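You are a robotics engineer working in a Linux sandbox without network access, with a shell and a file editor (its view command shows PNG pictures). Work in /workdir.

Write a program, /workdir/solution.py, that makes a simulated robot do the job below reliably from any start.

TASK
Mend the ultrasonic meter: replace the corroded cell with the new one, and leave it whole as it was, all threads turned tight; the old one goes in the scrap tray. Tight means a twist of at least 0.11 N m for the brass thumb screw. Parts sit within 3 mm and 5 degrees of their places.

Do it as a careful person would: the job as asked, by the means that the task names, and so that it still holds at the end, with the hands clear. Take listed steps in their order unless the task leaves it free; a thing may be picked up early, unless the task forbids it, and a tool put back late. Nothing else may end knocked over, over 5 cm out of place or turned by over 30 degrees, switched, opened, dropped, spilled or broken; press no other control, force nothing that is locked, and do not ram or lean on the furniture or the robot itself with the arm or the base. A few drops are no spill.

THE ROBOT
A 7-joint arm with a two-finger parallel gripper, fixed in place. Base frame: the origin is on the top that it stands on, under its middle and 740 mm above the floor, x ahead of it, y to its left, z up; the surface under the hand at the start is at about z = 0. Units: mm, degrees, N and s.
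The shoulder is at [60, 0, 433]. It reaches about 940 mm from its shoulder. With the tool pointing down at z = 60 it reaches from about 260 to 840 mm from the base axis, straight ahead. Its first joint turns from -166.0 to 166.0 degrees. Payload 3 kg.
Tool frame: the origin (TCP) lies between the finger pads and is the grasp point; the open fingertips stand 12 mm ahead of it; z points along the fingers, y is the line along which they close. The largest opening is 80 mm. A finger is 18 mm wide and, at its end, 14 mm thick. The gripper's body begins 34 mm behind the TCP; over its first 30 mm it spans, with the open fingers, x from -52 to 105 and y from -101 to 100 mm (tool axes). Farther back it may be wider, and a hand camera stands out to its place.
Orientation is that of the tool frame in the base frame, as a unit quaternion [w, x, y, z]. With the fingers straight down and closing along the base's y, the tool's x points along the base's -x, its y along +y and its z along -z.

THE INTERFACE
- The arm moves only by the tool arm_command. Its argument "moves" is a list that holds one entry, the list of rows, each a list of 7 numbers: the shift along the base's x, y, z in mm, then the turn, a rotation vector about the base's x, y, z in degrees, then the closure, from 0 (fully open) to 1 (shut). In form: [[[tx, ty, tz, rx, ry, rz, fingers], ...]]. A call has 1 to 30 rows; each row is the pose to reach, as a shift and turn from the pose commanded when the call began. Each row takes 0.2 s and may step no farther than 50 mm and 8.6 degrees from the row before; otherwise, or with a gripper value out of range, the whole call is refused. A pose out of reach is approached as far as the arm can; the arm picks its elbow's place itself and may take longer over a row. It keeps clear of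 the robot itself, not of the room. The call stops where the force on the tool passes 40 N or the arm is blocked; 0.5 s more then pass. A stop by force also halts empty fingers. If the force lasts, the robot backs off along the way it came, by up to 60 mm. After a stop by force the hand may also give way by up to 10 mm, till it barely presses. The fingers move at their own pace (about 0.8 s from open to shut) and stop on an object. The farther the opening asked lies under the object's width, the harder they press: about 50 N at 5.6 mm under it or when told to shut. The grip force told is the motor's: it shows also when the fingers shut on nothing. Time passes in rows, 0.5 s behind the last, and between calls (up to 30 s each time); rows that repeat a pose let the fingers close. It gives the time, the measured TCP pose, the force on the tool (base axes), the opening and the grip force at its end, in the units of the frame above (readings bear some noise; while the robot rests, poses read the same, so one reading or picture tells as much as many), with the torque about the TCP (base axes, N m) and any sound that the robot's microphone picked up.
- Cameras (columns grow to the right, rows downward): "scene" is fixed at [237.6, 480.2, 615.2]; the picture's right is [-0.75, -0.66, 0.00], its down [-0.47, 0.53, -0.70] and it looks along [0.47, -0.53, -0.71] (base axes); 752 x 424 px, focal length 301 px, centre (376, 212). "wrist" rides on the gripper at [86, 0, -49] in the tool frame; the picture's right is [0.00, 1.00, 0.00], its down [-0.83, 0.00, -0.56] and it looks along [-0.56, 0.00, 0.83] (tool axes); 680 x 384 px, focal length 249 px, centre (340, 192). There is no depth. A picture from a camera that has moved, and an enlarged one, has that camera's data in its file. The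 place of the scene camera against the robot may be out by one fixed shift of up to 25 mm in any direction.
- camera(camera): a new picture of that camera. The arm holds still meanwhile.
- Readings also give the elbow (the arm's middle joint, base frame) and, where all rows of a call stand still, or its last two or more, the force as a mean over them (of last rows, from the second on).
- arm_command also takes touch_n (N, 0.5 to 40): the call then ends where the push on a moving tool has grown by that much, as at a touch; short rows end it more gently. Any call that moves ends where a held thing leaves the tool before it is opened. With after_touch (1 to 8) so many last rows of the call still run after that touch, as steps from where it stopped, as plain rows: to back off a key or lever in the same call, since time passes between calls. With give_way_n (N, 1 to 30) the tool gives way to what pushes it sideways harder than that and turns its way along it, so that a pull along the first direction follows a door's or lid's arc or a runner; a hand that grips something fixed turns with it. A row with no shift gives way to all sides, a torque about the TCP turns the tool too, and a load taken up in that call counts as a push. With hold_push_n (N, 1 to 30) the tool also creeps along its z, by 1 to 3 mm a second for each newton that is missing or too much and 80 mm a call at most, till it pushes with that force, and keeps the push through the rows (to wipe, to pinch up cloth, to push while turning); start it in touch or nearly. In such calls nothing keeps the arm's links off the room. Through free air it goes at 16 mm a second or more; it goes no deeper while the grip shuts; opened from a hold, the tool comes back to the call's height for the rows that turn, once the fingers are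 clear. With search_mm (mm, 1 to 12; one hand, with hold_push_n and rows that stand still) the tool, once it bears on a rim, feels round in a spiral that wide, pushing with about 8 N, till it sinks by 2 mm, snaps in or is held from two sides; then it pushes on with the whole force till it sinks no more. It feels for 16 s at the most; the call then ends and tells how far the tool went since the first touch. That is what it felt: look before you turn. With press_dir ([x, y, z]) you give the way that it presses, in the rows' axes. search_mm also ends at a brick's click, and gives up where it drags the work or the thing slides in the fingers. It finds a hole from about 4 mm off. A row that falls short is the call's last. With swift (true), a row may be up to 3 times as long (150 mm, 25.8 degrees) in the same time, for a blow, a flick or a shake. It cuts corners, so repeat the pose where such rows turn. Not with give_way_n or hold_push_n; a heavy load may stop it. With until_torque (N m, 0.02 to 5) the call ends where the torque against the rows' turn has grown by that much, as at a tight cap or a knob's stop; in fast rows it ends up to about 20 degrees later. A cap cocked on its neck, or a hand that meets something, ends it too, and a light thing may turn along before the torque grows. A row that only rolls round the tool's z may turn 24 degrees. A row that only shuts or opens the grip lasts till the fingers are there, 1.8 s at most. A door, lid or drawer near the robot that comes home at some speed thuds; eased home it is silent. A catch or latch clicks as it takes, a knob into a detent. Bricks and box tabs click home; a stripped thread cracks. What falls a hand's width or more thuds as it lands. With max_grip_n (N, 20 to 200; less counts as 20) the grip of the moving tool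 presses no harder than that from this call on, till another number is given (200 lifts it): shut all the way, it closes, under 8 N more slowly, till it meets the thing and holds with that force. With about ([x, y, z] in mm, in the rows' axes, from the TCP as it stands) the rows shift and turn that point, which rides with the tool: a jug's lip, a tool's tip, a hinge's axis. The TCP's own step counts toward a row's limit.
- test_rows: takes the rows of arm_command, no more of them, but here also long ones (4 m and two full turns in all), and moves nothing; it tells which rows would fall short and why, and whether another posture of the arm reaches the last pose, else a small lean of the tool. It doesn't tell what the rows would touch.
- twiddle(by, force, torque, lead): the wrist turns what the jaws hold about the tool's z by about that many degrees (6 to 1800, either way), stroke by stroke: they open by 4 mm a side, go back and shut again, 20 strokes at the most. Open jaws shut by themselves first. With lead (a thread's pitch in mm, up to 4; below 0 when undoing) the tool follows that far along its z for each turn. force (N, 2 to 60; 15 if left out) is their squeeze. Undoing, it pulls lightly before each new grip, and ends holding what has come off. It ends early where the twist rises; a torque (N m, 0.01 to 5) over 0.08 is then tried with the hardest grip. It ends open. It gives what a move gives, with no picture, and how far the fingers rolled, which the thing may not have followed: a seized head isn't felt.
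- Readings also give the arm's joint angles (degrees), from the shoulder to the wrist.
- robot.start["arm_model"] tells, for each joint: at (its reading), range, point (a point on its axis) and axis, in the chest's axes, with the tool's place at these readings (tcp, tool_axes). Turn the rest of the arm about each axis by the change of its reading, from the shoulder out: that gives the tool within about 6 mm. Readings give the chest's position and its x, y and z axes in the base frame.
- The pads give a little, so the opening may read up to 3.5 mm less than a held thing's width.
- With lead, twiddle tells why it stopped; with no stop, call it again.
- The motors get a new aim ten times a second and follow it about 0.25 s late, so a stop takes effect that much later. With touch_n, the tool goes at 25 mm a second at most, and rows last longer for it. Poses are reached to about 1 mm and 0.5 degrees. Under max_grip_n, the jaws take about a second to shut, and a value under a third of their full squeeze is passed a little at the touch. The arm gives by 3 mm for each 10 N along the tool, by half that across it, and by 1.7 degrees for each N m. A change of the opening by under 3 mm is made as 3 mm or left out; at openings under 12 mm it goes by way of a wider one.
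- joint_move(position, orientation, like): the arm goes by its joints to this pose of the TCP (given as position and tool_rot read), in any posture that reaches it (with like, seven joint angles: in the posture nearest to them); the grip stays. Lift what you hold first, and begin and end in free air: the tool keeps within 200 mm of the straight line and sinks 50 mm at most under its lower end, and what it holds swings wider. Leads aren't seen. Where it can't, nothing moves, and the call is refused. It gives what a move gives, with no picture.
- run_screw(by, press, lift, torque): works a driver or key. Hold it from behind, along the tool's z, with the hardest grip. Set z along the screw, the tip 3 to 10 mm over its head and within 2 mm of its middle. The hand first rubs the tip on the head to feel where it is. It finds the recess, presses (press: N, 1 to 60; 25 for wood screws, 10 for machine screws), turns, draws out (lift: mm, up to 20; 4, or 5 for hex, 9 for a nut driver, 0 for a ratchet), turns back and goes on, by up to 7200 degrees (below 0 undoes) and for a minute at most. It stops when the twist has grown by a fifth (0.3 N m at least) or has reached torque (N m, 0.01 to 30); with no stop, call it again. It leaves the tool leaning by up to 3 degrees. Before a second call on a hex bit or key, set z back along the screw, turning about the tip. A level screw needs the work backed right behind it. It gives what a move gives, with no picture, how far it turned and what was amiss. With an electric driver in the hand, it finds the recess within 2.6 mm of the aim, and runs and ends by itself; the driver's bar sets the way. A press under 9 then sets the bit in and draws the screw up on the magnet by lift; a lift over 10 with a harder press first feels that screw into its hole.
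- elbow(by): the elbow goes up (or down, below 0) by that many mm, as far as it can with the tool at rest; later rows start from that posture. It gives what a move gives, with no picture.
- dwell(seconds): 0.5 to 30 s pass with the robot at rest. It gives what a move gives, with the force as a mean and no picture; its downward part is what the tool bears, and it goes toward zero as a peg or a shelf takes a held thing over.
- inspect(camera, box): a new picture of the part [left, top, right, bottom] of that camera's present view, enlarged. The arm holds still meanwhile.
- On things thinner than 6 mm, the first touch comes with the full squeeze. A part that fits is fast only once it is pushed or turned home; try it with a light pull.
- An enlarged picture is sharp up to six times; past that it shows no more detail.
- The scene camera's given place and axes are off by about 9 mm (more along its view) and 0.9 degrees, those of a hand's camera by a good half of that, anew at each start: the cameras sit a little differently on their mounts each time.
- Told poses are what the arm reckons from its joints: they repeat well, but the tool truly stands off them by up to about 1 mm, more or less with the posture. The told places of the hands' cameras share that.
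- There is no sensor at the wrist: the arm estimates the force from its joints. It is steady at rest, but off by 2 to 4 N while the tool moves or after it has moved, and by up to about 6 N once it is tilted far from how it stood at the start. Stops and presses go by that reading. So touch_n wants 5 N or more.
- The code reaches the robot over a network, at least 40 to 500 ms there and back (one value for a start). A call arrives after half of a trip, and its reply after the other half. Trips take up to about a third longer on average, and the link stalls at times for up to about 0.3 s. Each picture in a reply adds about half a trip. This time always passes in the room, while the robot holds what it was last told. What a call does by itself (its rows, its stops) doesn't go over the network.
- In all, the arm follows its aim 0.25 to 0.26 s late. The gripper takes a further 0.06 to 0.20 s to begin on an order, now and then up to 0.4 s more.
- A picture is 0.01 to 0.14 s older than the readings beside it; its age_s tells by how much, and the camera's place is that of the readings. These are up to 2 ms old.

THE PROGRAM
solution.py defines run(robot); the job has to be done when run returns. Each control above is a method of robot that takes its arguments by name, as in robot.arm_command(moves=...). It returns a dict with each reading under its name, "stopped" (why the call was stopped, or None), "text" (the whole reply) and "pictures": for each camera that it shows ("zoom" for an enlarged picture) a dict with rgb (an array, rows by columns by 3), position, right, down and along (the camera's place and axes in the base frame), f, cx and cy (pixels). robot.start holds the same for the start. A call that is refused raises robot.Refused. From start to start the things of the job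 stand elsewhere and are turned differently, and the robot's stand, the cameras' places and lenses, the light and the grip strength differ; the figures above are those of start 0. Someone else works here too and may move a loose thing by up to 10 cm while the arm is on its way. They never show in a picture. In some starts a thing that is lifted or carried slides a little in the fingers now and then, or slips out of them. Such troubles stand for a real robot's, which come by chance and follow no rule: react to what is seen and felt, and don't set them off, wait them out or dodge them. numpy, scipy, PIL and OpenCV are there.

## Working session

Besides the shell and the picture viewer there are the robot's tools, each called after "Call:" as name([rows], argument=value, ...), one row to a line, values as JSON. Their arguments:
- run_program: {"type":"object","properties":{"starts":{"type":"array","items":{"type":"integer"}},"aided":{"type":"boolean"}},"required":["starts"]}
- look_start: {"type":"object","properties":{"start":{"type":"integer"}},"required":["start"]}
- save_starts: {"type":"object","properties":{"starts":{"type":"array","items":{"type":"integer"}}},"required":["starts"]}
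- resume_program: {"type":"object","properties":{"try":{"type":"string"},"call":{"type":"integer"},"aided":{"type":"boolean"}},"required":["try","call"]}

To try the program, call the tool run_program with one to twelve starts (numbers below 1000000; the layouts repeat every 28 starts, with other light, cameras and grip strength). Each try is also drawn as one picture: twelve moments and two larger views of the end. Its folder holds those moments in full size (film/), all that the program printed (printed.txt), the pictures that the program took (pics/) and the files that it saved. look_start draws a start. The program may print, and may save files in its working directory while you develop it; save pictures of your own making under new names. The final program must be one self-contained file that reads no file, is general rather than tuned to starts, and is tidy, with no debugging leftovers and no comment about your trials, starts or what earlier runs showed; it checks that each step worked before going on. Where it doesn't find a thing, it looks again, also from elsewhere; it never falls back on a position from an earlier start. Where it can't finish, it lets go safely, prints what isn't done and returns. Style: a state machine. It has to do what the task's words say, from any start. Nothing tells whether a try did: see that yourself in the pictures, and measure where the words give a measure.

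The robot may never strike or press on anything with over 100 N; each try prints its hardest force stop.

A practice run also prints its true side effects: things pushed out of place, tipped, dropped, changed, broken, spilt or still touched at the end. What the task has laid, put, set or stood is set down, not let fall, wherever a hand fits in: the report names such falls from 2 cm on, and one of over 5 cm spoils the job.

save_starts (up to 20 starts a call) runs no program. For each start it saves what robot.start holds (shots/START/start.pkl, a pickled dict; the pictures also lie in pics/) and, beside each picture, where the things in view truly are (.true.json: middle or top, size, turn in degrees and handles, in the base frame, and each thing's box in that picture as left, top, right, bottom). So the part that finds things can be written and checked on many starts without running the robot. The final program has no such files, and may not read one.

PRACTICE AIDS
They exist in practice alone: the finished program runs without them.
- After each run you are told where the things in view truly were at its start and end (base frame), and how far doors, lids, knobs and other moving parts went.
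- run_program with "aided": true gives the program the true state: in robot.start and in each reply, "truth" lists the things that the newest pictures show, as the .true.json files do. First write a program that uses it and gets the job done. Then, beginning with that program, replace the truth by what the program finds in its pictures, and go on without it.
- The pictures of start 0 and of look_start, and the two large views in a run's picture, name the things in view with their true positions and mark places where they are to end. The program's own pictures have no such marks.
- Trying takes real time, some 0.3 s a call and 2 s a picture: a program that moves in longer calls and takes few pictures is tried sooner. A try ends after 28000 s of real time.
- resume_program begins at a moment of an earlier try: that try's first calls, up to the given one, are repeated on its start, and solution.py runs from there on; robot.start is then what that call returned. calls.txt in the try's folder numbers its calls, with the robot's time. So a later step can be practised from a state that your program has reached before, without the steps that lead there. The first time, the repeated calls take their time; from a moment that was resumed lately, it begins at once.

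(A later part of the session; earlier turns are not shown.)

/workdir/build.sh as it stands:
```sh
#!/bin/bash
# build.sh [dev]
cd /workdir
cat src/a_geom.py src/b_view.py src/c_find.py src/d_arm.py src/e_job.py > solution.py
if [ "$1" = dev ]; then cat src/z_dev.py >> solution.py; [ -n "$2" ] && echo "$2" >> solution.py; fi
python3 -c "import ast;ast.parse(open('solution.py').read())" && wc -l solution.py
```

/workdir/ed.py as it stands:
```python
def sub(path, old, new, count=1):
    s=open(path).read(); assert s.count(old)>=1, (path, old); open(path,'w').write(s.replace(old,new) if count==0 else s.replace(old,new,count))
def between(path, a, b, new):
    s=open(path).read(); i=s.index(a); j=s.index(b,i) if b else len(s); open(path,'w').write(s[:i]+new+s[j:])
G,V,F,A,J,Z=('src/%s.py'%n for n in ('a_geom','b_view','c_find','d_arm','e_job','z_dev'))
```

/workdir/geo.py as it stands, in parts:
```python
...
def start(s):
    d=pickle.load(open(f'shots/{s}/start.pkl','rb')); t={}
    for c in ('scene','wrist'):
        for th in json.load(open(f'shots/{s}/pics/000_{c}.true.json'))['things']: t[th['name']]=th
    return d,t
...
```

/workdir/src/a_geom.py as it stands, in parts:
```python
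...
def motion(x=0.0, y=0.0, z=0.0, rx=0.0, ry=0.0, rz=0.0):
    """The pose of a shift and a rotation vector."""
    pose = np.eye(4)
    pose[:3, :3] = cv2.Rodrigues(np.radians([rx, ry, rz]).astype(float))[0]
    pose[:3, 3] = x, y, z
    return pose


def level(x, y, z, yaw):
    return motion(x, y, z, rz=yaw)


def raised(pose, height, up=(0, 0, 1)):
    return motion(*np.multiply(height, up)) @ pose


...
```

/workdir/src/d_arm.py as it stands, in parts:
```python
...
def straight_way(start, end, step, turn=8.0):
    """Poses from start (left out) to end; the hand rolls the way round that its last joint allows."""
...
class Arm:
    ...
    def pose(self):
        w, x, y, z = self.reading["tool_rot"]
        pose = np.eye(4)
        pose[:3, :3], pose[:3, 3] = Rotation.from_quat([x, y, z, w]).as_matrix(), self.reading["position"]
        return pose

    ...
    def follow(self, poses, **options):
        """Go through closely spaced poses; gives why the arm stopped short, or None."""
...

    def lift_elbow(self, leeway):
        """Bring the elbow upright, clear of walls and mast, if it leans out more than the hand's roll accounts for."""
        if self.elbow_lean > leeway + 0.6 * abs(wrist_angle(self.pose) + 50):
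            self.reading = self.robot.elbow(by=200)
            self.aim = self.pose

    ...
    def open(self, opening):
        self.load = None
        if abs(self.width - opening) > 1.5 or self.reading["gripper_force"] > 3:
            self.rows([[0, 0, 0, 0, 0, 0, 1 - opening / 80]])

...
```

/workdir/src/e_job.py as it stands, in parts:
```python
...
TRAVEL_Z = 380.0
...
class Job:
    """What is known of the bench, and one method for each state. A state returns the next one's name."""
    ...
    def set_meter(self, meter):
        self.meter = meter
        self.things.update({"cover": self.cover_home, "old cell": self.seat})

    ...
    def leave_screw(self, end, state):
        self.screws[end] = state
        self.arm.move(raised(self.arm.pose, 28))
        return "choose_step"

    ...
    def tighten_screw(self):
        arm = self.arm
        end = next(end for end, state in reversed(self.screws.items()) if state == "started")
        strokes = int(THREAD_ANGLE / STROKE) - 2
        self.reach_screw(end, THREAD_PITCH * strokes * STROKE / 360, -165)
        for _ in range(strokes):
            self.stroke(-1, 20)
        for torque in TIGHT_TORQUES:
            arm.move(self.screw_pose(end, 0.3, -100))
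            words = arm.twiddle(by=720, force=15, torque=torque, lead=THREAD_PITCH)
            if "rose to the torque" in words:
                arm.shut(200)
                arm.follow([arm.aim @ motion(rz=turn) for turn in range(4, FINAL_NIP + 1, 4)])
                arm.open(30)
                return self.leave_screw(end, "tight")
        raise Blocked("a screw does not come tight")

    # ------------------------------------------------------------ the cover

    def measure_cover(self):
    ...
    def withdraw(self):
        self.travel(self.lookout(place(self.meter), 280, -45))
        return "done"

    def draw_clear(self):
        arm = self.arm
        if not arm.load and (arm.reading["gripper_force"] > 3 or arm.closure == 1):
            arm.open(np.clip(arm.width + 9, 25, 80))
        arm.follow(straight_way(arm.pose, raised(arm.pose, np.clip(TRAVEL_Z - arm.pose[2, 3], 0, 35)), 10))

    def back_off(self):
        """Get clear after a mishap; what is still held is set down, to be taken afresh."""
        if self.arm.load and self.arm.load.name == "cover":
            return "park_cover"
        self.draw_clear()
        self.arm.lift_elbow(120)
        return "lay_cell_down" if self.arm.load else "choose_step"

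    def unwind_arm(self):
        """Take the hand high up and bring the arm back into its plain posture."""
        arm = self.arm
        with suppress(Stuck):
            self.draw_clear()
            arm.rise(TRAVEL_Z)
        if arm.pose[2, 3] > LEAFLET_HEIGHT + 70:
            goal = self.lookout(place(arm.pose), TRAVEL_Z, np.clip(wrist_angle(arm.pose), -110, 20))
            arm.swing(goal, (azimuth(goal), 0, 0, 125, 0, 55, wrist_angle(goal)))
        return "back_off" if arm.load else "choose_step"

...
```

Call:
run_program(starts=[7036,7037,7038,7039,7040,7041,7042,7043,7044,7045,7046,7047])

```text
start 7036: the program ran to its end; ended at 542 s after 239 calls; force stops 0; side effects: none; picture: runs/125_start7036/film.png
truly, at the start (base frame, mm): white battery cover middle [518.0, -104.0, 92.0], turned 135.0 degrees; new cell middle [369.0, -46.0, 9.0], turned -173.0 degrees; brass thumb screw middle [549.0, -136.0, 97.0], turned 135.0 degrees; brass thumb screw middle [487.0, -73.0, 97.0], turned 135.0 degrees; scrap tray top [594.0, -353.0, 4.0], turned -45.0 degrees
truly, at the end (base frame, mm): white battery cover middle [517.0, -105.0, 92.0], turned 135.0 degrees; brass thumb screw middle [549.0, -136.0, 97.0], turned -73.0 degrees; brass thumb screw middle [487.0, -73.0, 97.0], turned -78.0 degrees; corroded cell middle [595.0, -352.0, 13.0], turned 135.0 degrees; scrap tray top [594.0, -354.0, 4.0], turned -45.0 degrees; leaflet middle [330.0, -374.0, 133.0], turned 127.0 degrees; scrap tray middle [594.0, -354.0, 15.0], turned 135.0 degrees

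start 7037: the program ran to its end; ended at 555 s after 236 calls; force stops 0; side effects: none; picture: runs/125_start7037/film.png
truly, at the start (base frame, mm): white battery cover middle [490.0, 292.0, 92.0], turned 180.0 degrees; new cell middle [310.0, 410.0, 9.0], turned -10.0 degrees; brass thumb screw middle [534.0, 292.0, 97.0], turned -180.0 degrees; brass thumb screw middle [446.0, 292.0, 97.0], turned -180.0 degrees; scrap tray top [720.0, 170.0, 4.0], turned 0.0 degrees; leaflet middle [448.0, -46.0, 133.0], turned -177.0 degrees; scrap tray middle [720.0, 170.0, 15.0], turned 180.0 degrees
truly, at the end (base frame, mm): white battery cover middle [490.0, 292.0, 92.0], turned 180.0 degrees; brass thumb screw middle [534.0, 292.0, 97.0], turned -27.0 degrees; brass thumb screw middle [446.0, 292.0, 97.0], turned -30.0 degrees; corroded cell middle [718.0, 174.0, 13.0], turned -180.0 degrees; scrap tray top [720.0, 170.0, 4.0], turned 0.0 degrees; scrap tray middle [720.0, 170.0, 15.0], turned 180.0 degrees; leaflet middle [448.0, -46.0, 133.0], turned -177.0 degrees

start 7038: the program ran to its end; ended at 539 s after 235 calls; force stops 0; side effects: none; picture: runs/125_start7038/film.png
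truly, at the start (base frame, mm): white battery cover middle [490.0, 342.0, 92.0], turned 180.0 degrees; new cell middle [331.0, 400.0, 9.0], turned -146.0 degrees; brass thumb screw middle [534.0, 342.0, 97.0], turned -180.0 degrees; brass thumb screw middle [446.0, 342.0, 97.0], turned -180.0 degrees; scrap tray top [720.0, 220.0, 4.0], turned 0.0 degrees; leaflet middle [616.0, 12.0, 133.0], turned 177.0 degrees; scrap tray middle [720.0, 220.0, 15.0], turned 180.0 degrees
truly, at the end (base frame, mm): white battery cover middle [489.0, 343.0, 92.0], turned 180.0 degrees; brass thumb screw middle [534.0, 342.0, 97.0], turned -31.0 degrees; brass thumb screw middle [446.0, 342.0, 97.0], turned -38.0 degrees; corroded cell middle [719.0, 220.0, 13.0], turned -179.0 degrees; scrap tray top [720.0, 220.0, 4.0], turned 0.0 degrees; scrap tray middle [720.0, 220.0, 15.0], turned 180.0 degrees; leaflet middle [616.0, 12.0, 133.0], turned 177.0 degrees

start 7039: the program ran to its end; ended at 548 s after 236 calls; force stops 0; side effects: none; picture: runs/125_start7039/film.png
truly, at the start (base frame, mm): white battery cover middle [158.0, 490.0, 92.0], turned -90.0 degrees; new cell middle [184.0, 333.0, 12.0], turned -27.0 degrees; brass thumb screw middle [158.0, 534.0, 97.0], turned -90.0 degrees; brass thumb screw middle [158.0, 446.0, 97.0], turned -90.0 degrees; scrap tray top [280.0, 720.0, 4.0], turned 90.0 degrees; scrap tray middle [280.0, 720.0, 15.0], turned -90.0 degrees; leaflet middle [476.0, 431.0, 133.0], turned -81.0 degrees
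truly, at the end (base frame, mm): white battery cover middle [158.0, 490.0, 92.0], turned -90.0 degrees; brass thumb screw middle [158.0, 534.0, 97.0], turned 61.0 degrees; brass thumb screw middle [158.0, 446.0, 97.0], turned 57.0 degrees; corroded cell middle [279.0, 718.0, 13.0], turned -90.0 degrees; scrap tray top [280.0, 720.0, 4.0], turned 90.0 degrees; leaflet middle [476.0, 431.0, 133.0], turned -81.0 degrees; scrap tray middle [280.0, 720.0, 15.0], turned -90.0 degrees

start 7040: the program ran to its end; ended at 588 s after 238 calls; force stops 0; side effects: none; picture: runs/125_start7040/film.png
truly, at the start (base frame, mm): white battery cover middle [588.0, -104.0, 92.0], turned 135.0 degrees; new cell middle [507.0, 23.0, 11.0], turned 6.0 degrees; brass thumb screw middle [619.0, -136.0, 97.0], turned 135.0 degrees; brass thumb screw middle [557.0, -73.0, 97.0], turned 135.0 degrees; scrap tray top [665.0, -353.0, 4.0], turned -45.0 degrees; leaflet middle [441.0, -408.0, 133.0], turned 128.0 degrees
truly, at the end (base frame, mm): white battery cover middle [589.0, -104.0, 92.0], turned 135.0 degrees; brass thumb screw middle [619.0, -136.0, 97.0], turned -72.0 degrees; brass thumb screw middle [557.0, -73.0, 97.0], turned -74.0 degrees; corroded cell middle [665.0, -351.0, 13.0], turned 135.0 degrees; scrap tray top [665.0, -353.0, 4.0], turned -45.0 degrees; scrap tray middle [665.0, -353.0, 15.0], turned 135.0 degrees; leaflet middle [441.0, -408.0, 133.0], turned 128.0 degrees

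start 7041: the program ran to its end; ended at 613 s after 236 calls; force stops 0; side effects: none; picture: runs/125_start7041/film.png
truly, at the start (base frame, mm): white battery cover middle [458.0, 305.0, 92.0], turned -135.0 degrees; new cell middle [284.0, 197.0, 9.0], turned 94.0 degrees; brass thumb screw middle [489.0, 336.0, 97.0], turned -135.0 degrees; brass thumb screw middle [427.0, 274.0, 97.0], turned -135.0 degrees; scrap tray top [707.0, 382.0, 4.0], turned 45.0 degrees
truly, at the end (base frame, mm): white battery cover middle [458.0, 306.0, 92.0], turned -135.0 degrees; brass thumb screw middle [489.0, 336.0, 97.0], turned 15.0 degrees; brass thumb screw middle [427.0, 274.0, 97.0], turned 14.0 degrees; corroded cell middle [706.0, 381.0, 13.0], turned -134.0 degrees; scrap tray top [707.0, 382.0, 4.0], turned 45.0 degrees; leaflet middle [581.0, 24.0, 133.0], turned -127.0 degrees; scrap tray middle [707.0, 382.0, 15.0], turned -135.0 degrees

start 7042: the program ran to its end; ended at 625 s after 238 calls; force stops 0; side effects: none; picture: runs/125_start7042/film.png
truly, at the start (base frame, mm): white battery cover middle [158.0, 490.0, 92.0], turned -90.0 degrees; new cell middle [64.0, 401.0, 9.0], turned 21.0 degrees; brass thumb screw middle [158.0, 534.0, 97.0], turned -90.0 degrees; brass thumb screw middle [158.0, 446.0, 97.0], turned -90.0 degrees; scrap tray top [280.0, 720.0, 4.0], turned 90.0 degrees; leaflet middle [493.0, 520.0, 133.0], turned -96.0 degrees
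truly, at the end (base frame, mm): white battery cover middle [158.0, 491.0, 92.0], turned -90.0 degrees; brass thumb screw middle [158.0, 534.0, 97.0], turned 62.0 degrees; brass thumb screw middle [158.0, 446.0, 97.0], turned 62.0 degrees; corroded cell middle [278.0, 719.0, 13.0], turned -90.0 degrees; scrap tray top [280.0, 720.0, 4.0], turned 90.0 degrees; scrap tray middle [280.0, 720.0, 15.0], turned -90.0 degrees; leaflet middle [493.0, 520.0, 133.0], turned -96.0 degrees

start 7043: the program ran to its end; ended at 648 s after 236 calls; force stops 0; side effects: none; picture: runs/125_start7043/film.png
truly, at the start (base frame, mm): white battery cover middle [211.0, 482.0, 92.0], turned -135.0 degrees; new cell middle [44.0, 313.0, 13.0], turned 43.0 degrees; brass thumb screw middle [242.0, 513.0, 97.0], turned -135.0 degrees; brass thumb screw middle [180.0, 451.0, 97.0], turned -135.0 degrees; scrap tray top [460.0, 559.0, 4.0], turned 45.0 degrees; leaflet middle [411.0, 208.0, 133.0], turned -136.0 degrees; scrap tray middle [460.0, 559.0, 15.0], turned -135.0 degrees
truly, at the end (base frame, mm): white battery cover middle [210.0, 483.0, 92.0], turned -135.0 degrees; brass thumb screw middle [242.0, 513.0, 97.0], turned 14.0 degrees; brass thumb screw middle [180.0, 451.0, 97.0], turned 14.0 degrees; corroded cell middle [458.0, 558.0, 13.0], turned -135.0 degrees; scrap tray top [460.0, 559.0, 4.0], turned 45.0 degrees; scrap tray middle [460.0, 559.0, 15.0], turned -135.0 degrees; leaflet middle [411.0, 208.0, 133.0], turned -136.0 degrees

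start 7044: the program ran to its end; ended at 538 s after 236 calls; force stops 0; side effects: none; picture: runs/125_start7044/film.png
truly, at the start (base frame, mm): white battery cover middle [490.0, 342.0, 92.0], turned 180.0 degrees; new cell middle [360.0, 445.0, 9.0], turned 6.0 degrees; brass thumb screw middle [534.0, 342.0, 97.0], turned -180.0 degrees; brass thumb screw middle [446.0, 342.0, 97.0], turned -180.0 degrees; scrap tray top [720.0, 220.0, 4.0], turned 0.0 degrees; leaflet middle [614.0, -19.0, 133.0], turned -179.0 degrees; scrap tray middle [720.0, 220.0, 15.0], turned 180.0 degrees
truly, at the end (base frame, mm): white battery cover middle [490.0, 342.0, 92.0], turned -180.0 degrees; brass thumb screw middle [534.0, 342.0, 97.0], turned -29.0 degrees; brass thumb screw middle [446.0, 342.0, 97.0], turned -31.0 degrees; corroded cell middle [719.0, 220.0, 13.0], turned 180.0 degrees; scrap tray top [720.0, 220.0, 4.0], turned 0.0 degrees; scrap tray middle [720.0, 220.0, 15.0], turned 180.0 degrees; leaflet middle [614.0, -19.0, 133.0], turned -179.0 degrees

start 7045: the program ran to its end; ended at 517 s after 236 calls; force stops 0; side effects: none; picture: runs/125_start7045/film.png
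truly, at the start (base frame, mm): white battery cover middle [320.0, 402.0, 92.0], turned 45.0 degrees; new cell middle [386.0, 543.0, 9.0], turned 104.0 degrees; brass thumb screw middle [288.0, 371.0, 97.0], turned 45.0 degrees; brass thumb screw middle [351.0, 433.0, 97.0], turned 45.0 degrees; scrap tray top [371.0, 316.0, 4.0], turned 54.0 degrees; scrap tray middle [371.0, 316.0, 15.0], turned -126.0 degrees
truly, at the end (base frame, mm): white battery cover middle [320.0, 402.0, 92.0], turned 45.0 degrees; brass thumb screw middle [288.0, 371.0, 97.0], turned -162.0 degrees; brass thumb screw middle [351.0, 433.0, 97.0], turned -160.0 degrees; corroded cell middle [367.0, 313.0, 13.0], turned 100.0 degrees; scrap tray top [371.0, 316.0, 4.0], turned 54.0 degrees; scrap tray middle [371.0, 316.0, 15.0], turned -126.0 degrees; leaflet middle [121.0, 619.0, 133.0], turned 42.0 degrees

start 7046: the program ran to its end; ended at 559 s after 249 calls; force stops 0; side effects: none; picture: runs/125_start7046/film.png
truly, at the start (base frame, mm): white battery cover middle [208.0, 440.0, 92.0], turned -90.0 degrees; new cell middle [340.0, 328.0, 9.0], turned -165.0 degrees; brass thumb screw middle [208.0, 484.0, 97.0], turned -90.0 degrees; brass thumb screw middle [208.0, 396.0, 97.0], turned -90.0 degrees; scrap tray top [330.0, 670.0, 4.0], turned 90.0 degrees; leaflet middle [495.0, 500.0, 133.0], turned -90.0 degrees
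truly, at the end (base frame, mm): white battery cover middle [208.0, 440.0, 92.0], turned -90.0 degrees; brass thumb screw middle [208.0, 484.0, 97.0], turned 63.0 degrees; brass thumb screw middle [208.0, 396.0, 97.0], turned 63.0 degrees; corroded cell middle [329.0, 666.0, 13.0], turned -44.0 degrees; scrap tray top [330.0, 670.0, 4.0], turned 90.0 degrees; leaflet middle [495.0, 500.0, 133.0], turned -90.0 degrees; scrap tray middle [330.0, 670.0, 15.0], turned -90.0 degrees

start 7047: the program ran to its end; ended at 662 s after 262 calls; force stops 0; side effects: none; picture: runs/125_start7047/film.png
truly, at the start (base frame, mm): white battery cover middle [540.0, 342.0, 92.0], turned 180.0 degrees; new cell middle [467.0, 517.0, 9.0], turned -103.0 degrees; brass thumb screw middle [584.0, 342.0, 97.0], turned -180.0 degrees; brass thumb screw middle [496.0, 342.0, 97.0], turned -180.0 degrees; scrap tray top [770.0, 220.0, 4.0], turned 0.0 degrees; leaflet middle [433.0, 50.0, 133.0], turned 166.0 degrees
truly, at the end (base frame, mm): white battery cover middle [540.0, 343.0, 92.0], turned 180.0 degrees; brass thumb screw middle [584.0, 342.0, 97.0], turned -28.0 degrees; brass thumb screw middle [496.0, 342.0, 97.0], turned -32.0 degrees; corroded cell middle [769.0, 224.0, 13.0], turned -180.0 degrees; scrap tray top [770.0, 220.0, 4.0], turned 0.0 degrees; leaflet middle [433.0, 50.0, 133.0], turned 166.0 degrees; scrap tray middle [770.0, 220.0, 15.0], turned -180.0 degrees
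```

```bash
cd /workdir && cat runs/125_start*/printed.txt | head; python3 t23.py 125; cat t23.py | head -30
```

```text
import sys,glob,cv2,numpy as np
# t23.py RUN.. : the close picture of the holder taken before the cover goes back on
ims=[]
for d in sorted(sum((glob.glob('runs/%s_start*'%a) for a in sys.argv[1:]),[])):
    fs=sorted(glob.glob(d+'/pics/*.png'))
    last=max(i for i,f in enumerate(fs) if f.endswith('wrist.png'))
    im=cv2.resize(cv2.imread(fs[last-1]),(380,215),interpolation=cv2.INTER_AREA)
    cv2.putText(im,d.split('start')[1]+' '+fs[last-1].split('/')[-1],(4,16),0,.5,(0,255,255),2); ims.append(im)
while len(ims)%4: ims.append(np.zeros_like(ims[0]))
cv2.imwrite('pics/holder.png',np.vstack([np.hstack(ims[i:i+4]) for i in range(0,len(ims),4)]))
```

View /workdir/pics/holder.png

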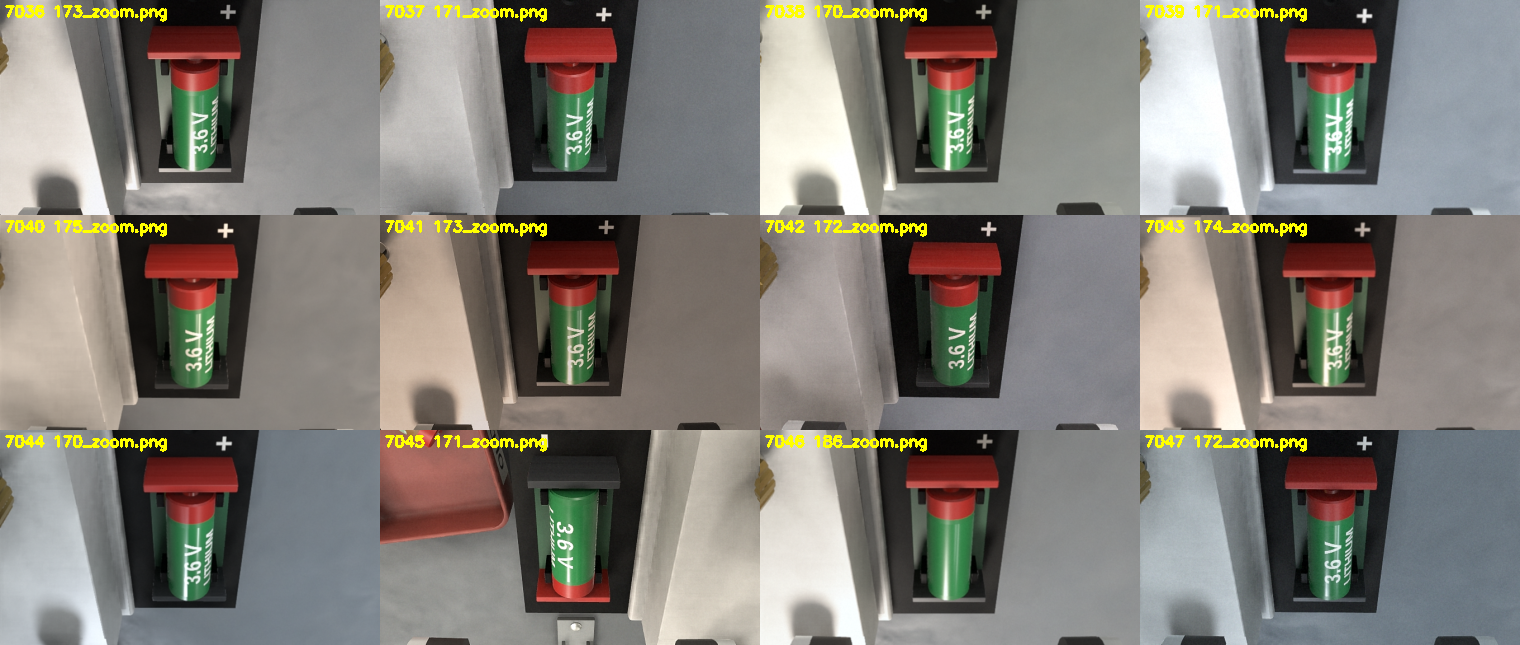

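```bash
cd /workdir; for s in 7044 7046 7047; do echo == $s; awk '{printf "%s:%s:%s ", $1, $2, substr($4,1,4)}' runs/125_start$s/calls.txt | sed 's/:arm_//g' | tr ' ' '\n' | awk -F: '$1>=105' | tr '\n' ' '; echo; done
```

```text
== 7044
105:227.4 106:233.2 107:233.3:came 108:234.9 109:237.7 110:239.2 111:240.5 112:241.7 113:241.8:insp 114:245.3 115:245.3:came 116:247.3 117:252.3 118:252.4:insp 119:254.2 120:256.6 121:257.7 122:259.3 123:264.8 124:266.3 125:266.4:insp 126:268.1 127:268.1:insp 128:269.2 129:269.3:insp 130:270.4 131:273.1 132:274.1 133:275.1 134:276.0 135:277.0 136:277.9 137:280.1 138:281.3 139:282.4 140:282.5:insp 141:285.0 142:285.1:came 143:287.3 144:287.4:insp 145:288.9 146:290.7 147:292.4 148:294.1 149:295.3 150:295.4:insp 151:296.7 152:300.2 153:300.3:insp 154:303.3 155:304.3 156:304.4:insp 157:305.4 158:307.2 159:307.3:insp 160:308.4 161:310.1 162:311.1 163:312.3 164:312.4:insp 165:313.6 166:318.6 167:320.8 168:323.2 169:324.7 170:330.3 171:331.9 172:337.2 173:338.4 174:339.8 175:340.8 176:341.8 177:342.7 178:343.5 179:345.3 180:347.6 181:349.2 182:354.7 183:356.1 184:361.5 185:362.6 186:363.9 187:364.9 188:365.8 189:366.8 190:368.0 191:369.4 192:371.8 193:373.4 194:378.7 195:380.3 196:385.7 197:387.2 198:392.6 199:394.0 200:399.3 201:400.9 202:406.3 203:407.8 204:413.2 205:414.7 206:420.1 207:422.7 208:436.7:twid 209:437.9 210:440.8 211:441.8 212:442.7 213:447.9 214:449.5 215:451.7 216:453.2 217:458.6 218:460.4 219:465.8 220:467.3 221:472.7 222:474.3 223:479.6 224:481.2 225:486.6 226:488.1 227:493.5 228:495.1 229:500.4 230:503.0 231:529.6:twid 232:530.8 233:533.7 234:534.7 235:535.7 236:538.5 
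== 7046
105:226.1 106:227.1 107:229.2 108:235.1 109:235.2:came 110:236.8 111:239.5 112:240.5 113:241.9 114:243.0 115:243.1:insp 116:246.2 117:246.2:came 118:248.5 119:252.7 120:252.8:insp 121:254.6 122:256.0 123:258.1 124:259.3 125:260.9 126:265.2 127:266.4 128:267.9 129:269.8 130:269.8:came 131:272.6 132:279.9 133:280.1:insp 134:282.5 135:284.7 136:285.8 137:287.4 138:291.9 139:291.9:insp 140:293.6 141:293.6:insp 142:294.7 143:294.8:insp 144:295.8 145:298.6 146:299.6 147:301.0 148:302.0 149:302.9 150:303.9 151:306.1 152:307.2 153:308.6 154:308.7:insp 155:314.4 156:314.4:came 157:317.5 158:317.6:insp 159:321.2 160:323.2 161:324.6 162:326.4 163:327.6 164:327.7:insp 165:329.0 166:332.7 167:332.8:insp 168:335.2 169:336.2 170:336.2:insp 171:338.4 172:340.1 173:340.2:insp 174:343.2 175:344.9 176:346.3 177:347.5 178:347.6:insp 179:348.8 180:353.8 181:356.0 182:357.8 183:363.1 184:365.1 185:370.4 186:371.6 187:373.0 188:374.0 189:375.0 190:375.9 191:376.7 192:378.4 193:380.6 194:382.2 195:387.6 196:389.1 197:394.5 198:395.7 199:397.0 200:397.9 201:398.9 202:399.9 203:401.1 204:402.5 205:404.9 206:406.4 207:411.8 208:413.1 209:418.5 210:419.9 211:425.2 212:426.8 213:432.1 214:433.7 215:439.1 216:440.6 217:446.0 218:447.6 219:452.9 220:455.5 221:469.6:twid 222:470.8 223:473.7 224:474.7 225:475.6 226:480.7 227:482.4 228:484.6 229:486.2 230:491.5 231:493.1 232:498.5 233:499.8 234:505.2 235:506.8 236:512.2 237:513.7 238:519.1 239:520.6 240:526.0 241:527.4 242:532.8 243:535.3 244:549.8:twid 245:550.7 246:553.8 247:554.7 248:555.7 249:558.9 
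== 7047
105:229.4 106:230.4 107:232.7 108:238.5 109:238.6:came 110:240.3 111:243.1 112:244.1 113:245.5 114:246.7 115:246.9:insp 116:250.4 117:250.5:came 118:253.0 119:255.4 120:255.5:insp 121:257.6 122:260.0 123:261.0 124:262.6 125:266.5 126:266.6:insp 127:268.3 128:268.4:insp 129:269.5 130:269.6:insp 131:270.8 132:273.8 133:274.8 134:276.3 135:277.3 136:278.3 137:279.3 138:281.5 139:282.7 140:284.1 141:284.3:insp 142:290.5 143:290.6:came 144:293.5 145:293.6:insp 146:295.2 147:297.2 148:299.0 149:300.8 150:301.9 151:302.1:insp 152:303.4 153:307.2 154:307.3:insp 155:310.7 156:311.7 157:311.9:insp 158:314.1 159:315.9 160:316.0:insp 161:317.1 162:319.1 163:320.1 164:321.3 165:321.4:insp 166:322.7 167:328.0 168:330.0 169:332.2 170:334.0 171:339.4 172:341.0 173:346.4 174:347.4 175:348.9 176:349.9 177:350.9 178:351.9 179:353.2 180:355.1 181:357.3 182:358.9 183:364.3 184:365.9 185:371.3 186:372.3 187:373.8 188:375.0 189:376.0 190:377.0 191:377.8 192:379.2 193:381.4 194:383.1 195:388.9 196:390.5 197:395.9 198:397.5 199:402.9 200:404.3 201:409.7 202:411.3 203:416.9 204:418.5 205:423.9 206:425.6 207:430.9 208:433.6 209:447.5:twid 210:448.5 211:451.5 212:452.5 213:453.5 214:458.5 215:460.1 216:462.5 217:464.2 218:469.6 219:471.2 220:476.6 221:478.2 222:483.6 223:485.2 224:490.6 225:492.2 226:497.6 227:499.2 228:504.6 229:506.2 230:511.6 231:514.3 232:569.1:twid 233:570.8 234:572.4 235:573.4 236:574.4 237:576.1 238:577.9 239:584.2:join 240:586.8 241:589.2 242:590.8 243:596.3 244:597.9 245:603.4 246:605.2 247:610.6 248:612.2 249:617.6 250:619.2 251:624.6 252:626.2 253:631.6 254:633.3 255:638.7 256:641.3 257:654.4:twid 258:655.4 259:658.4 260:659.4 261:660.4 262:662.4 
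```

View /workdir/runs/125_start7047/film.png

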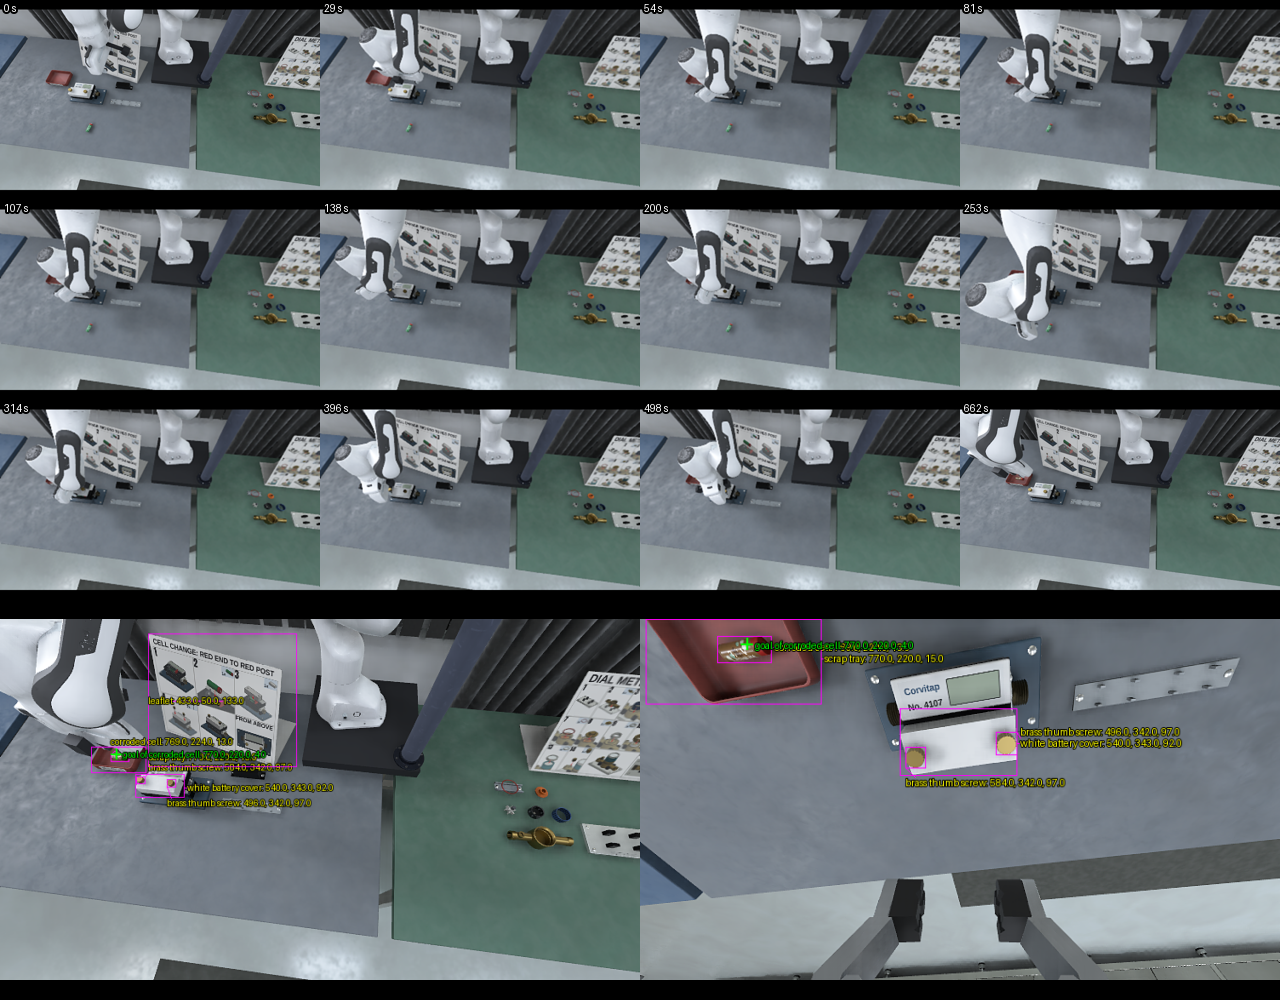

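```bash
cd /workdir && cat > solution.py <<'E'
def run(robot):
    print(robot.start['text'])
E
```

```text
(no output)
```

Call:
resume_program(try="125_start7047", call=232)

```text
start 7047: the program ran to its end; ended at 569 s after 0 calls; force stops 0; side effects: sv screw is still touched; picture: runs/126_start7047/film.png
truly, at the start (base frame, mm): white battery cover middle [540.0, 342.0, 92.0], turned 180.0 degrees; new cell middle [467.0, 517.0, 9.0], turned -103.0 degrees; brass thumb screw middle [584.0, 342.0, 97.0], turned -180.0 degrees; brass thumb screw middle [496.0, 342.0, 97.0], turned -180.0 degrees; scrap tray top [770.0, 220.0, 4.0], turned 0.0 degrees; leaflet middle [433.0, 50.0, 133.0], turned 166.0 degrees
truly, at the end (base frame, mm): white battery cover middle [540.0, 343.0, 92.0], turned 180.0 degrees; brass thumb screw middle [584.0, 342.0, 97.0], turned -28.0 degrees; brass thumb screw middle [496.0, 342.0, 97.0], turned -18.0 degrees; leaflet middle [433.0, 50.0, 133.0], turned 166.0 degrees; scrap tray middle [770.0, 220.0, 15.0], turned -180.0 degrees
time: 569.1
position: [494.9, 341.6, 120.8]
tool_rot: [0.001, 0.894, 0.447, -0.004]
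wrist_force: [-0.8, -0.6, 2.2]
wrist_torque: [0.11, -0.24, 0.12]
grip_width: 17.2
gripper_force: 17.1
joint angles: [102.8, 68.9, -65.1, 117.5, 80.3, 59.4, 119.8]
elbow: [65.1, 316.0, 514.8]
chest position: [-0.0, -0.0, 433.1]
chest axes: [[1.0, 0.0, 0.0], [0.0, 1.0, 0.0], [0.0, 0.0, 1.0]]
fingers rolled: 423.0
strokes: 10
stopped: the arm has no room for the strokes
```

Call:
resume_program(try="125_start7047", call=234)

```text
start 7047: the program ran to its end; ended at 572 s after 0 calls; force stops 0; side effects: sv screw is still touched; picture: runs/127_start7047/film.png
truly, at the start (base frame, mm): white battery cover middle [540.0, 342.0, 92.0], turned 180.0 degrees; new cell middle [467.0, 517.0, 9.0], turned -103.0 degrees; brass thumb screw middle [584.0, 342.0, 97.0], turned -180.0 degrees; brass thumb screw middle [496.0, 342.0, 97.0], turned -180.0 degrees; scrap tray top [770.0, 220.0, 4.0], turned 0.0 degrees; leaflet middle [433.0, 50.0, 133.0], turned 166.0 degrees
truly, at the end (base frame, mm): white battery cover middle [540.0, 343.0, 92.0], turned 180.0 degrees; brass thumb screw middle [584.0, 342.0, 97.0], turned -28.0 degrees; brass thumb screw middle [496.0, 342.0, 97.0], turned -18.0 degrees; leaflet middle [433.0, 50.0, 133.0], turned 166.0 degrees; scrap tray middle [770.0, 220.0, 15.0], turned -180.0 degrees
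time: 572.4
position: [494.9, 341.6, 129.0]
tool_rot: [0.0, 0.895, 0.446, -0.005]
wrist_force: [-0.6, 0.0, 0.9]
wrist_torque: [-0.04, 0.01, 0.02]
grip_width: 17.4
gripper_force: 3.4
joint angles: [107.9, 80.8, -73.4, 117.5, 89.0, 71.6, 118.9]
elbow: [38.1, 325.0, 459.8]
out of reach, approached as far as the arm can: row 2 (row 2: joint 7 at its end (1 is at the shoulder); short by 9.0 mm and 0.0 degrees)
joints allow a turn about the tool's z of: [0.0, -330.0]
chest position: [-0.0, -0.0, 433.1]
chest axes: [[1.0, 0.0, 0.0], [0.0, 1.0, 0.0], [0.0, 0.0, 1.0]]
```

```bash
cd /workdir && cp bak/cand_0100.py solution.py; cat x_probe.py
```

```text
def run(robot):
    def screws():
        d=robot.camera(camera='wrist'); return d,[t for t in d['truth'] if 'screw' in t['name']]
    d,ts=screws()
    robot.start['pictures']=d['pictures']
    arm=Arm(robot); arm.closure=1-arm.width/80
    print([(t['centre'],t['yaw']) for t in ts])
    for t in ts:
        x,y,_=t['centre']; goal=tool_at((x,y,DECK_Z+COVER_HEIGHT+14.3),-100)
        arm.open(30); arm.move(raised(goal,40)); arm.feel(goal,9)
        for tq in (0.11,0.13,0.15):
            w=arm.twiddle(by=360,force=15,torque=tq,lead=0.7)
            print('  ',tq,w.split('chest axes')[1].split('\n',1)[1:],[(s['centre'],s['yaw']) for s in screws()[1]])
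        arm.open(30); arm.move(raised(goal,60))
```

```bash
cd /workdir && python3 - <<'E'
from ed import *
sub(A, '''    def lift_elbow(self, leeway):''', '''    def roll_wrist(self, angle):
        """Roll the hand on the spot till the last joint stands at about that angle."""
        roll = angle - self.reading["joint angles"][6]
        self.follow([self.aim @ motion(rz=turn) for turn in np.linspace(0, roll, 2 + int(abs(roll) / 8))[1:]])

    def lift_elbow(self, leeway):''')
sub(J, '''                return self.leave_screw(end, "tight")
''', '''                return self.leave_screw(end, "tight")
            arm.open(28)
            arm.roll_wrist(-50)
            arm.lift_elbow(25)
''')
between(J, '    def draw_clear(self', '    def back_off', '''    def draw_clear(self, roll=0.0):
        arm = self.arm
        if not arm.load and (arm.reading["gripper_force"] > 3 or arm.closure == 1):
            arm.open(np.clip(arm.width + 9, 25, 80))
        above = raised(arm.pose, np.clip(TRAVEL_Z - arm.pose[2, 3], 0, 35))
        arm.follow(straight_way(arm.pose, above @ motion(rz=roll), 10))

''')
sub(J, '''        with suppress(Stuck):
            self.draw_clear()
            arm.rise''', '''        with suppress(Stuck):
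            self.draw_clear(roll=np.clip(-50 - arm.reading["joint angles"][6], -15, 15))
            arm.rise''')
E
cat > x_tw.py <<'E'

def run(robot):
    class R:
        Refused = robot.Refused
        def __getattr__(s, n):
            def call(**k):
                d = getattr(robot, n)(**k)
                if 'position' in d: print(n, d['position'], d['joint angles'], d['grip_width'], d['wrist_force'], d['stopped'], d['text'].split('chest axes')[1].split('\n', 1)[1:] if n == 'twiddle' else '')
                return d
            return call
    r = R(); r.start = dict(robot.start, pictures=robot.camera(camera='wrist')['pictures'])
    job = Job(r); job.set_meter(level(539.3, 341.8, 0, 180)); arm = job.arm; arm.closure = 1 - arm.width / 80
    job.screws = {1: 'started', -1: 'tight'}
    if MODE == 'unwind':
        job.unwind_arm(); return
    arm.open(28); arm.roll_wrist(-50); arm.lift_elbow(25)
    job.reach_screw = job.stroke = lambda *a: None
    print(job.tighten_screw(), job.screws)
    job.withdraw()
E
./build.sh; (echo "MODE='tight'"; cat x_tw.py) >> solution.py
```

```text
1824 solution.py
```

Call:
resume_program(try="125_start7047", call=232)

```text
start 7047: the program ran to its end; ended at 602 s after 12 calls; force stops 0; side effects: none; picture: runs/128_start7047/film.png
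truly, at the start (base frame, mm): white battery cover middle [540.0, 342.0, 92.0], turned 180.0 degrees; new cell middle [467.0, 517.0, 9.0], turned -103.0 degrees; brass thumb screw middle [584.0, 342.0, 97.0], turned -180.0 degrees; brass thumb screw middle [496.0, 342.0, 97.0], turned -180.0 degrees; scrap tray top [770.0, 220.0, 4.0], turned 0.0 degrees; leaflet middle [433.0, 50.0, 133.0], turned 166.0 degrees
truly, at the end (base frame, mm): white battery cover middle [540.0, 343.0, 92.0], turned 180.0 degrees; brass thumb screw middle [584.0, 342.0, 97.0], turned -28.0 degrees; brass thumb screw middle [496.0, 342.0, 97.0], turned -30.0 degrees; corroded cell middle [769.0, 224.0, 13.0], turned -180.0 degrees; scrap tray top [770.0, 220.0, 4.0], turned 0.0 degrees; leaflet middle [433.0, 50.0, 133.0], turned 166.0 degrees; scrap tray middle [770.0, 220.0, 15.0], turned -180.0 degrees
arm_command [494.8, 341.6, 120.7] [102.8, 68.9, -65.1, 117.4, 80.3, 59.4, 119.8] 28.1 [-1.3, 0.0, 2.5] None 
arm_command [494.8, 342.1, 120.6] [97.0, 59.2, -57.6, 117.9, 71.5, 50.2, -40.2] 28.1 [-2.0, 0.0, 2.0] None 
arm_command [495.1, 341.3, 120.8] [96.3, 58.3, -56.9, 118.1, 70.6, 49.3, -47.5] 28.1 [0.1, -0.3, 1.4] None 
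elbow [494.8, 341.7, 121.2] [59.8, 35.7, -19.2, 122.9, 26.0, 25.9, -22.6] 28.1 [-1.0, -1.3, 2.4] None 
arm_command [495.2, 341.7, 120.4] [38.6, 33.5, -0.4, 124.2, 0.5, 22.5, -100.4] 28.1 [0.0, -0.9, 0.5] None 
twiddle [495.4, 343.0, 120.2] [41.1, 33.6, -2.5, 124.0, 3.8, 22.4, -87.4] 28.1 [0.7, 0.4, 2.4] the twist at the wrist rose to the torque asked for ['fingers rolled: 2.0\nstrokes: 2\nstopped: the twist at the wrist rose to the torque asked for']
arm_command [495.4, 343.0, 120.2] [41.1, 33.6, -2.5, 124.0, 3.8, 22.4, -87.3] 16.9 [-0.1, 0.1, 3.1] None 
arm_command [495.4, 342.8, 120.2] [49.2, 34.1, -9.6, 123.9, 14.7, 22.8, -50.8] 16.6 [-1.8, 0.4, 1.5] None 
arm_command [495.4, 342.8, 120.2] [49.2, 34.1, -9.6, 123.9, 14.7, 22.7, -50.7] 29.6 [-0.2, -0.3, 1.3] None 
arm_command [495.5, 342.9, 147.7] [51.7, 30.4, -12.3, 125.0, 15.0, 25.7, -50.9] 29.6 [-0.3, -1.4, 1.1] None 
choose_step {1: 'tight', -1: 'tight'}
arm_command [539.1, 341.3, 280.1] [50.8, 18.7, -15.9, 118.2, 7.4, 44.3, -49.7] 29.6 [0.1, 0.2, 0.2] None
```

```bash
cd /workdir && ./build.sh; (echo "MODE='unwind'"; cat x_tw.py) >> solution.py
```

```text
1824 solution.py
```

Call:
resume_program(try="125_start7047", call=232)

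```text
start 7047: the program ran to its end; ended at 581 s after 5 calls; force stops 0; side effects: none; picture: runs/129_start7047/film.png
truly, at the start (base frame, mm): white battery cover middle [540.0, 342.0, 92.0], turned 180.0 degrees; new cell middle [467.0, 517.0, 9.0], turned -103.0 degrees; brass thumb screw middle [584.0, 342.0, 97.0], turned -180.0 degrees; brass thumb screw middle [496.0, 342.0, 97.0], turned -180.0 degrees; scrap tray top [770.0, 220.0, 4.0], turned 0.0 degrees; leaflet middle [433.0, 50.0, 133.0], turned 166.0 degrees
truly, at the end (base frame, mm): white battery cover middle [540.0, 343.0, 92.0], turned 180.0 degrees; brass thumb screw middle [584.0, 342.0, 97.0], turned -28.0 degrees; brass thumb screw middle [496.0, 342.0, 97.0], turned -18.0 degrees; corroded cell middle [769.0, 224.0, 13.0], turned -180.0 degrees; scrap tray top [770.0, 220.0, 4.0], turned 0.0 degrees; leaflet middle [433.0, 50.0, 133.0], turned 166.0 degrees
arm_command [494.9, 341.6, 120.7] [102.8, 68.9, -65.1, 117.5, 80.3, 59.4, 119.8] 26.0 [-1.2, 0.0, 2.4] None 
arm_command [494.3, 341.9, 155.7] [104.8, 65.6, -68.5, 119.3, 76.7, 60.6, 105.7] 26.0 [-2.2, -0.5, 2.5] None 
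arm_command [493.9, 341.7, 380.3] [116.0, 54.4, -94.5, 117.0, 55.8, 78.2, 113.3] 26.0 [0.1, -0.9, 0.6] None 
joint_move [493.8, 341.8, 380.4] [44.3, 3.9, -6.2, 121.5, 0.4, 54.7, -110.4] 26.0 [-1.0, -0.6, 0.1] None
```

```bash
cd /workdir && cp bak/cand_0100.py solution.py; python3 - <<'E'
import glob,re,collections
# durations of all twiddles in the clean unaided runs
ds=[]
for f in glob.glob('/workdir/runs/*/calls.txt'):
    prev=0; L=[l.split() for l in open(f) if l[0].isdigit()]
    k=0
    for a,b in zip(L,L[1:]):
        if b[3]=='twiddle': ds.append((float(b[1])-float(a[1]), f.split('/')[3]))
print(len(ds), collections.Counter(int(d//5)*5 for d,_ in ds)); print(sorted(ds)[-12:])
E
```

```text
698 Counter({10: 229, 15: 169, 25: 104, 20: 59, 35: 30, 45: 29, 55: 16, 60: 14, 30: 14, 40: 13, 50: 9, 70: 9, 75: 2, 65: 1})
[(69.0, '102_start8028'), (70.0, '101_start8016'), (71.10000000000002, '102_start8022'), (72.39999999999998, '125_start7042'), (73.0, '007_start0'), (73.0, '008_start0'), (73.0, '009_start0'), (73.0, '010_start0'), (73.0, '011_start0'), (74.0, '048_start517'), (75.89999999999998, '102_start8022'), (76.79999999999995, '011_start0')]
```

```bash
cd /workdir && ./build.sh && awk 'length>120' solution.py | wc -l; cp solution.py bak/cand_0130.py; rm -rf bak/src_0130; cp -r src bak/src_0130; md5sum solution.py
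```

```text
1824 solution.py
0
ae0d5321e6ed08a6933da0b9204d7783  solution.py
```

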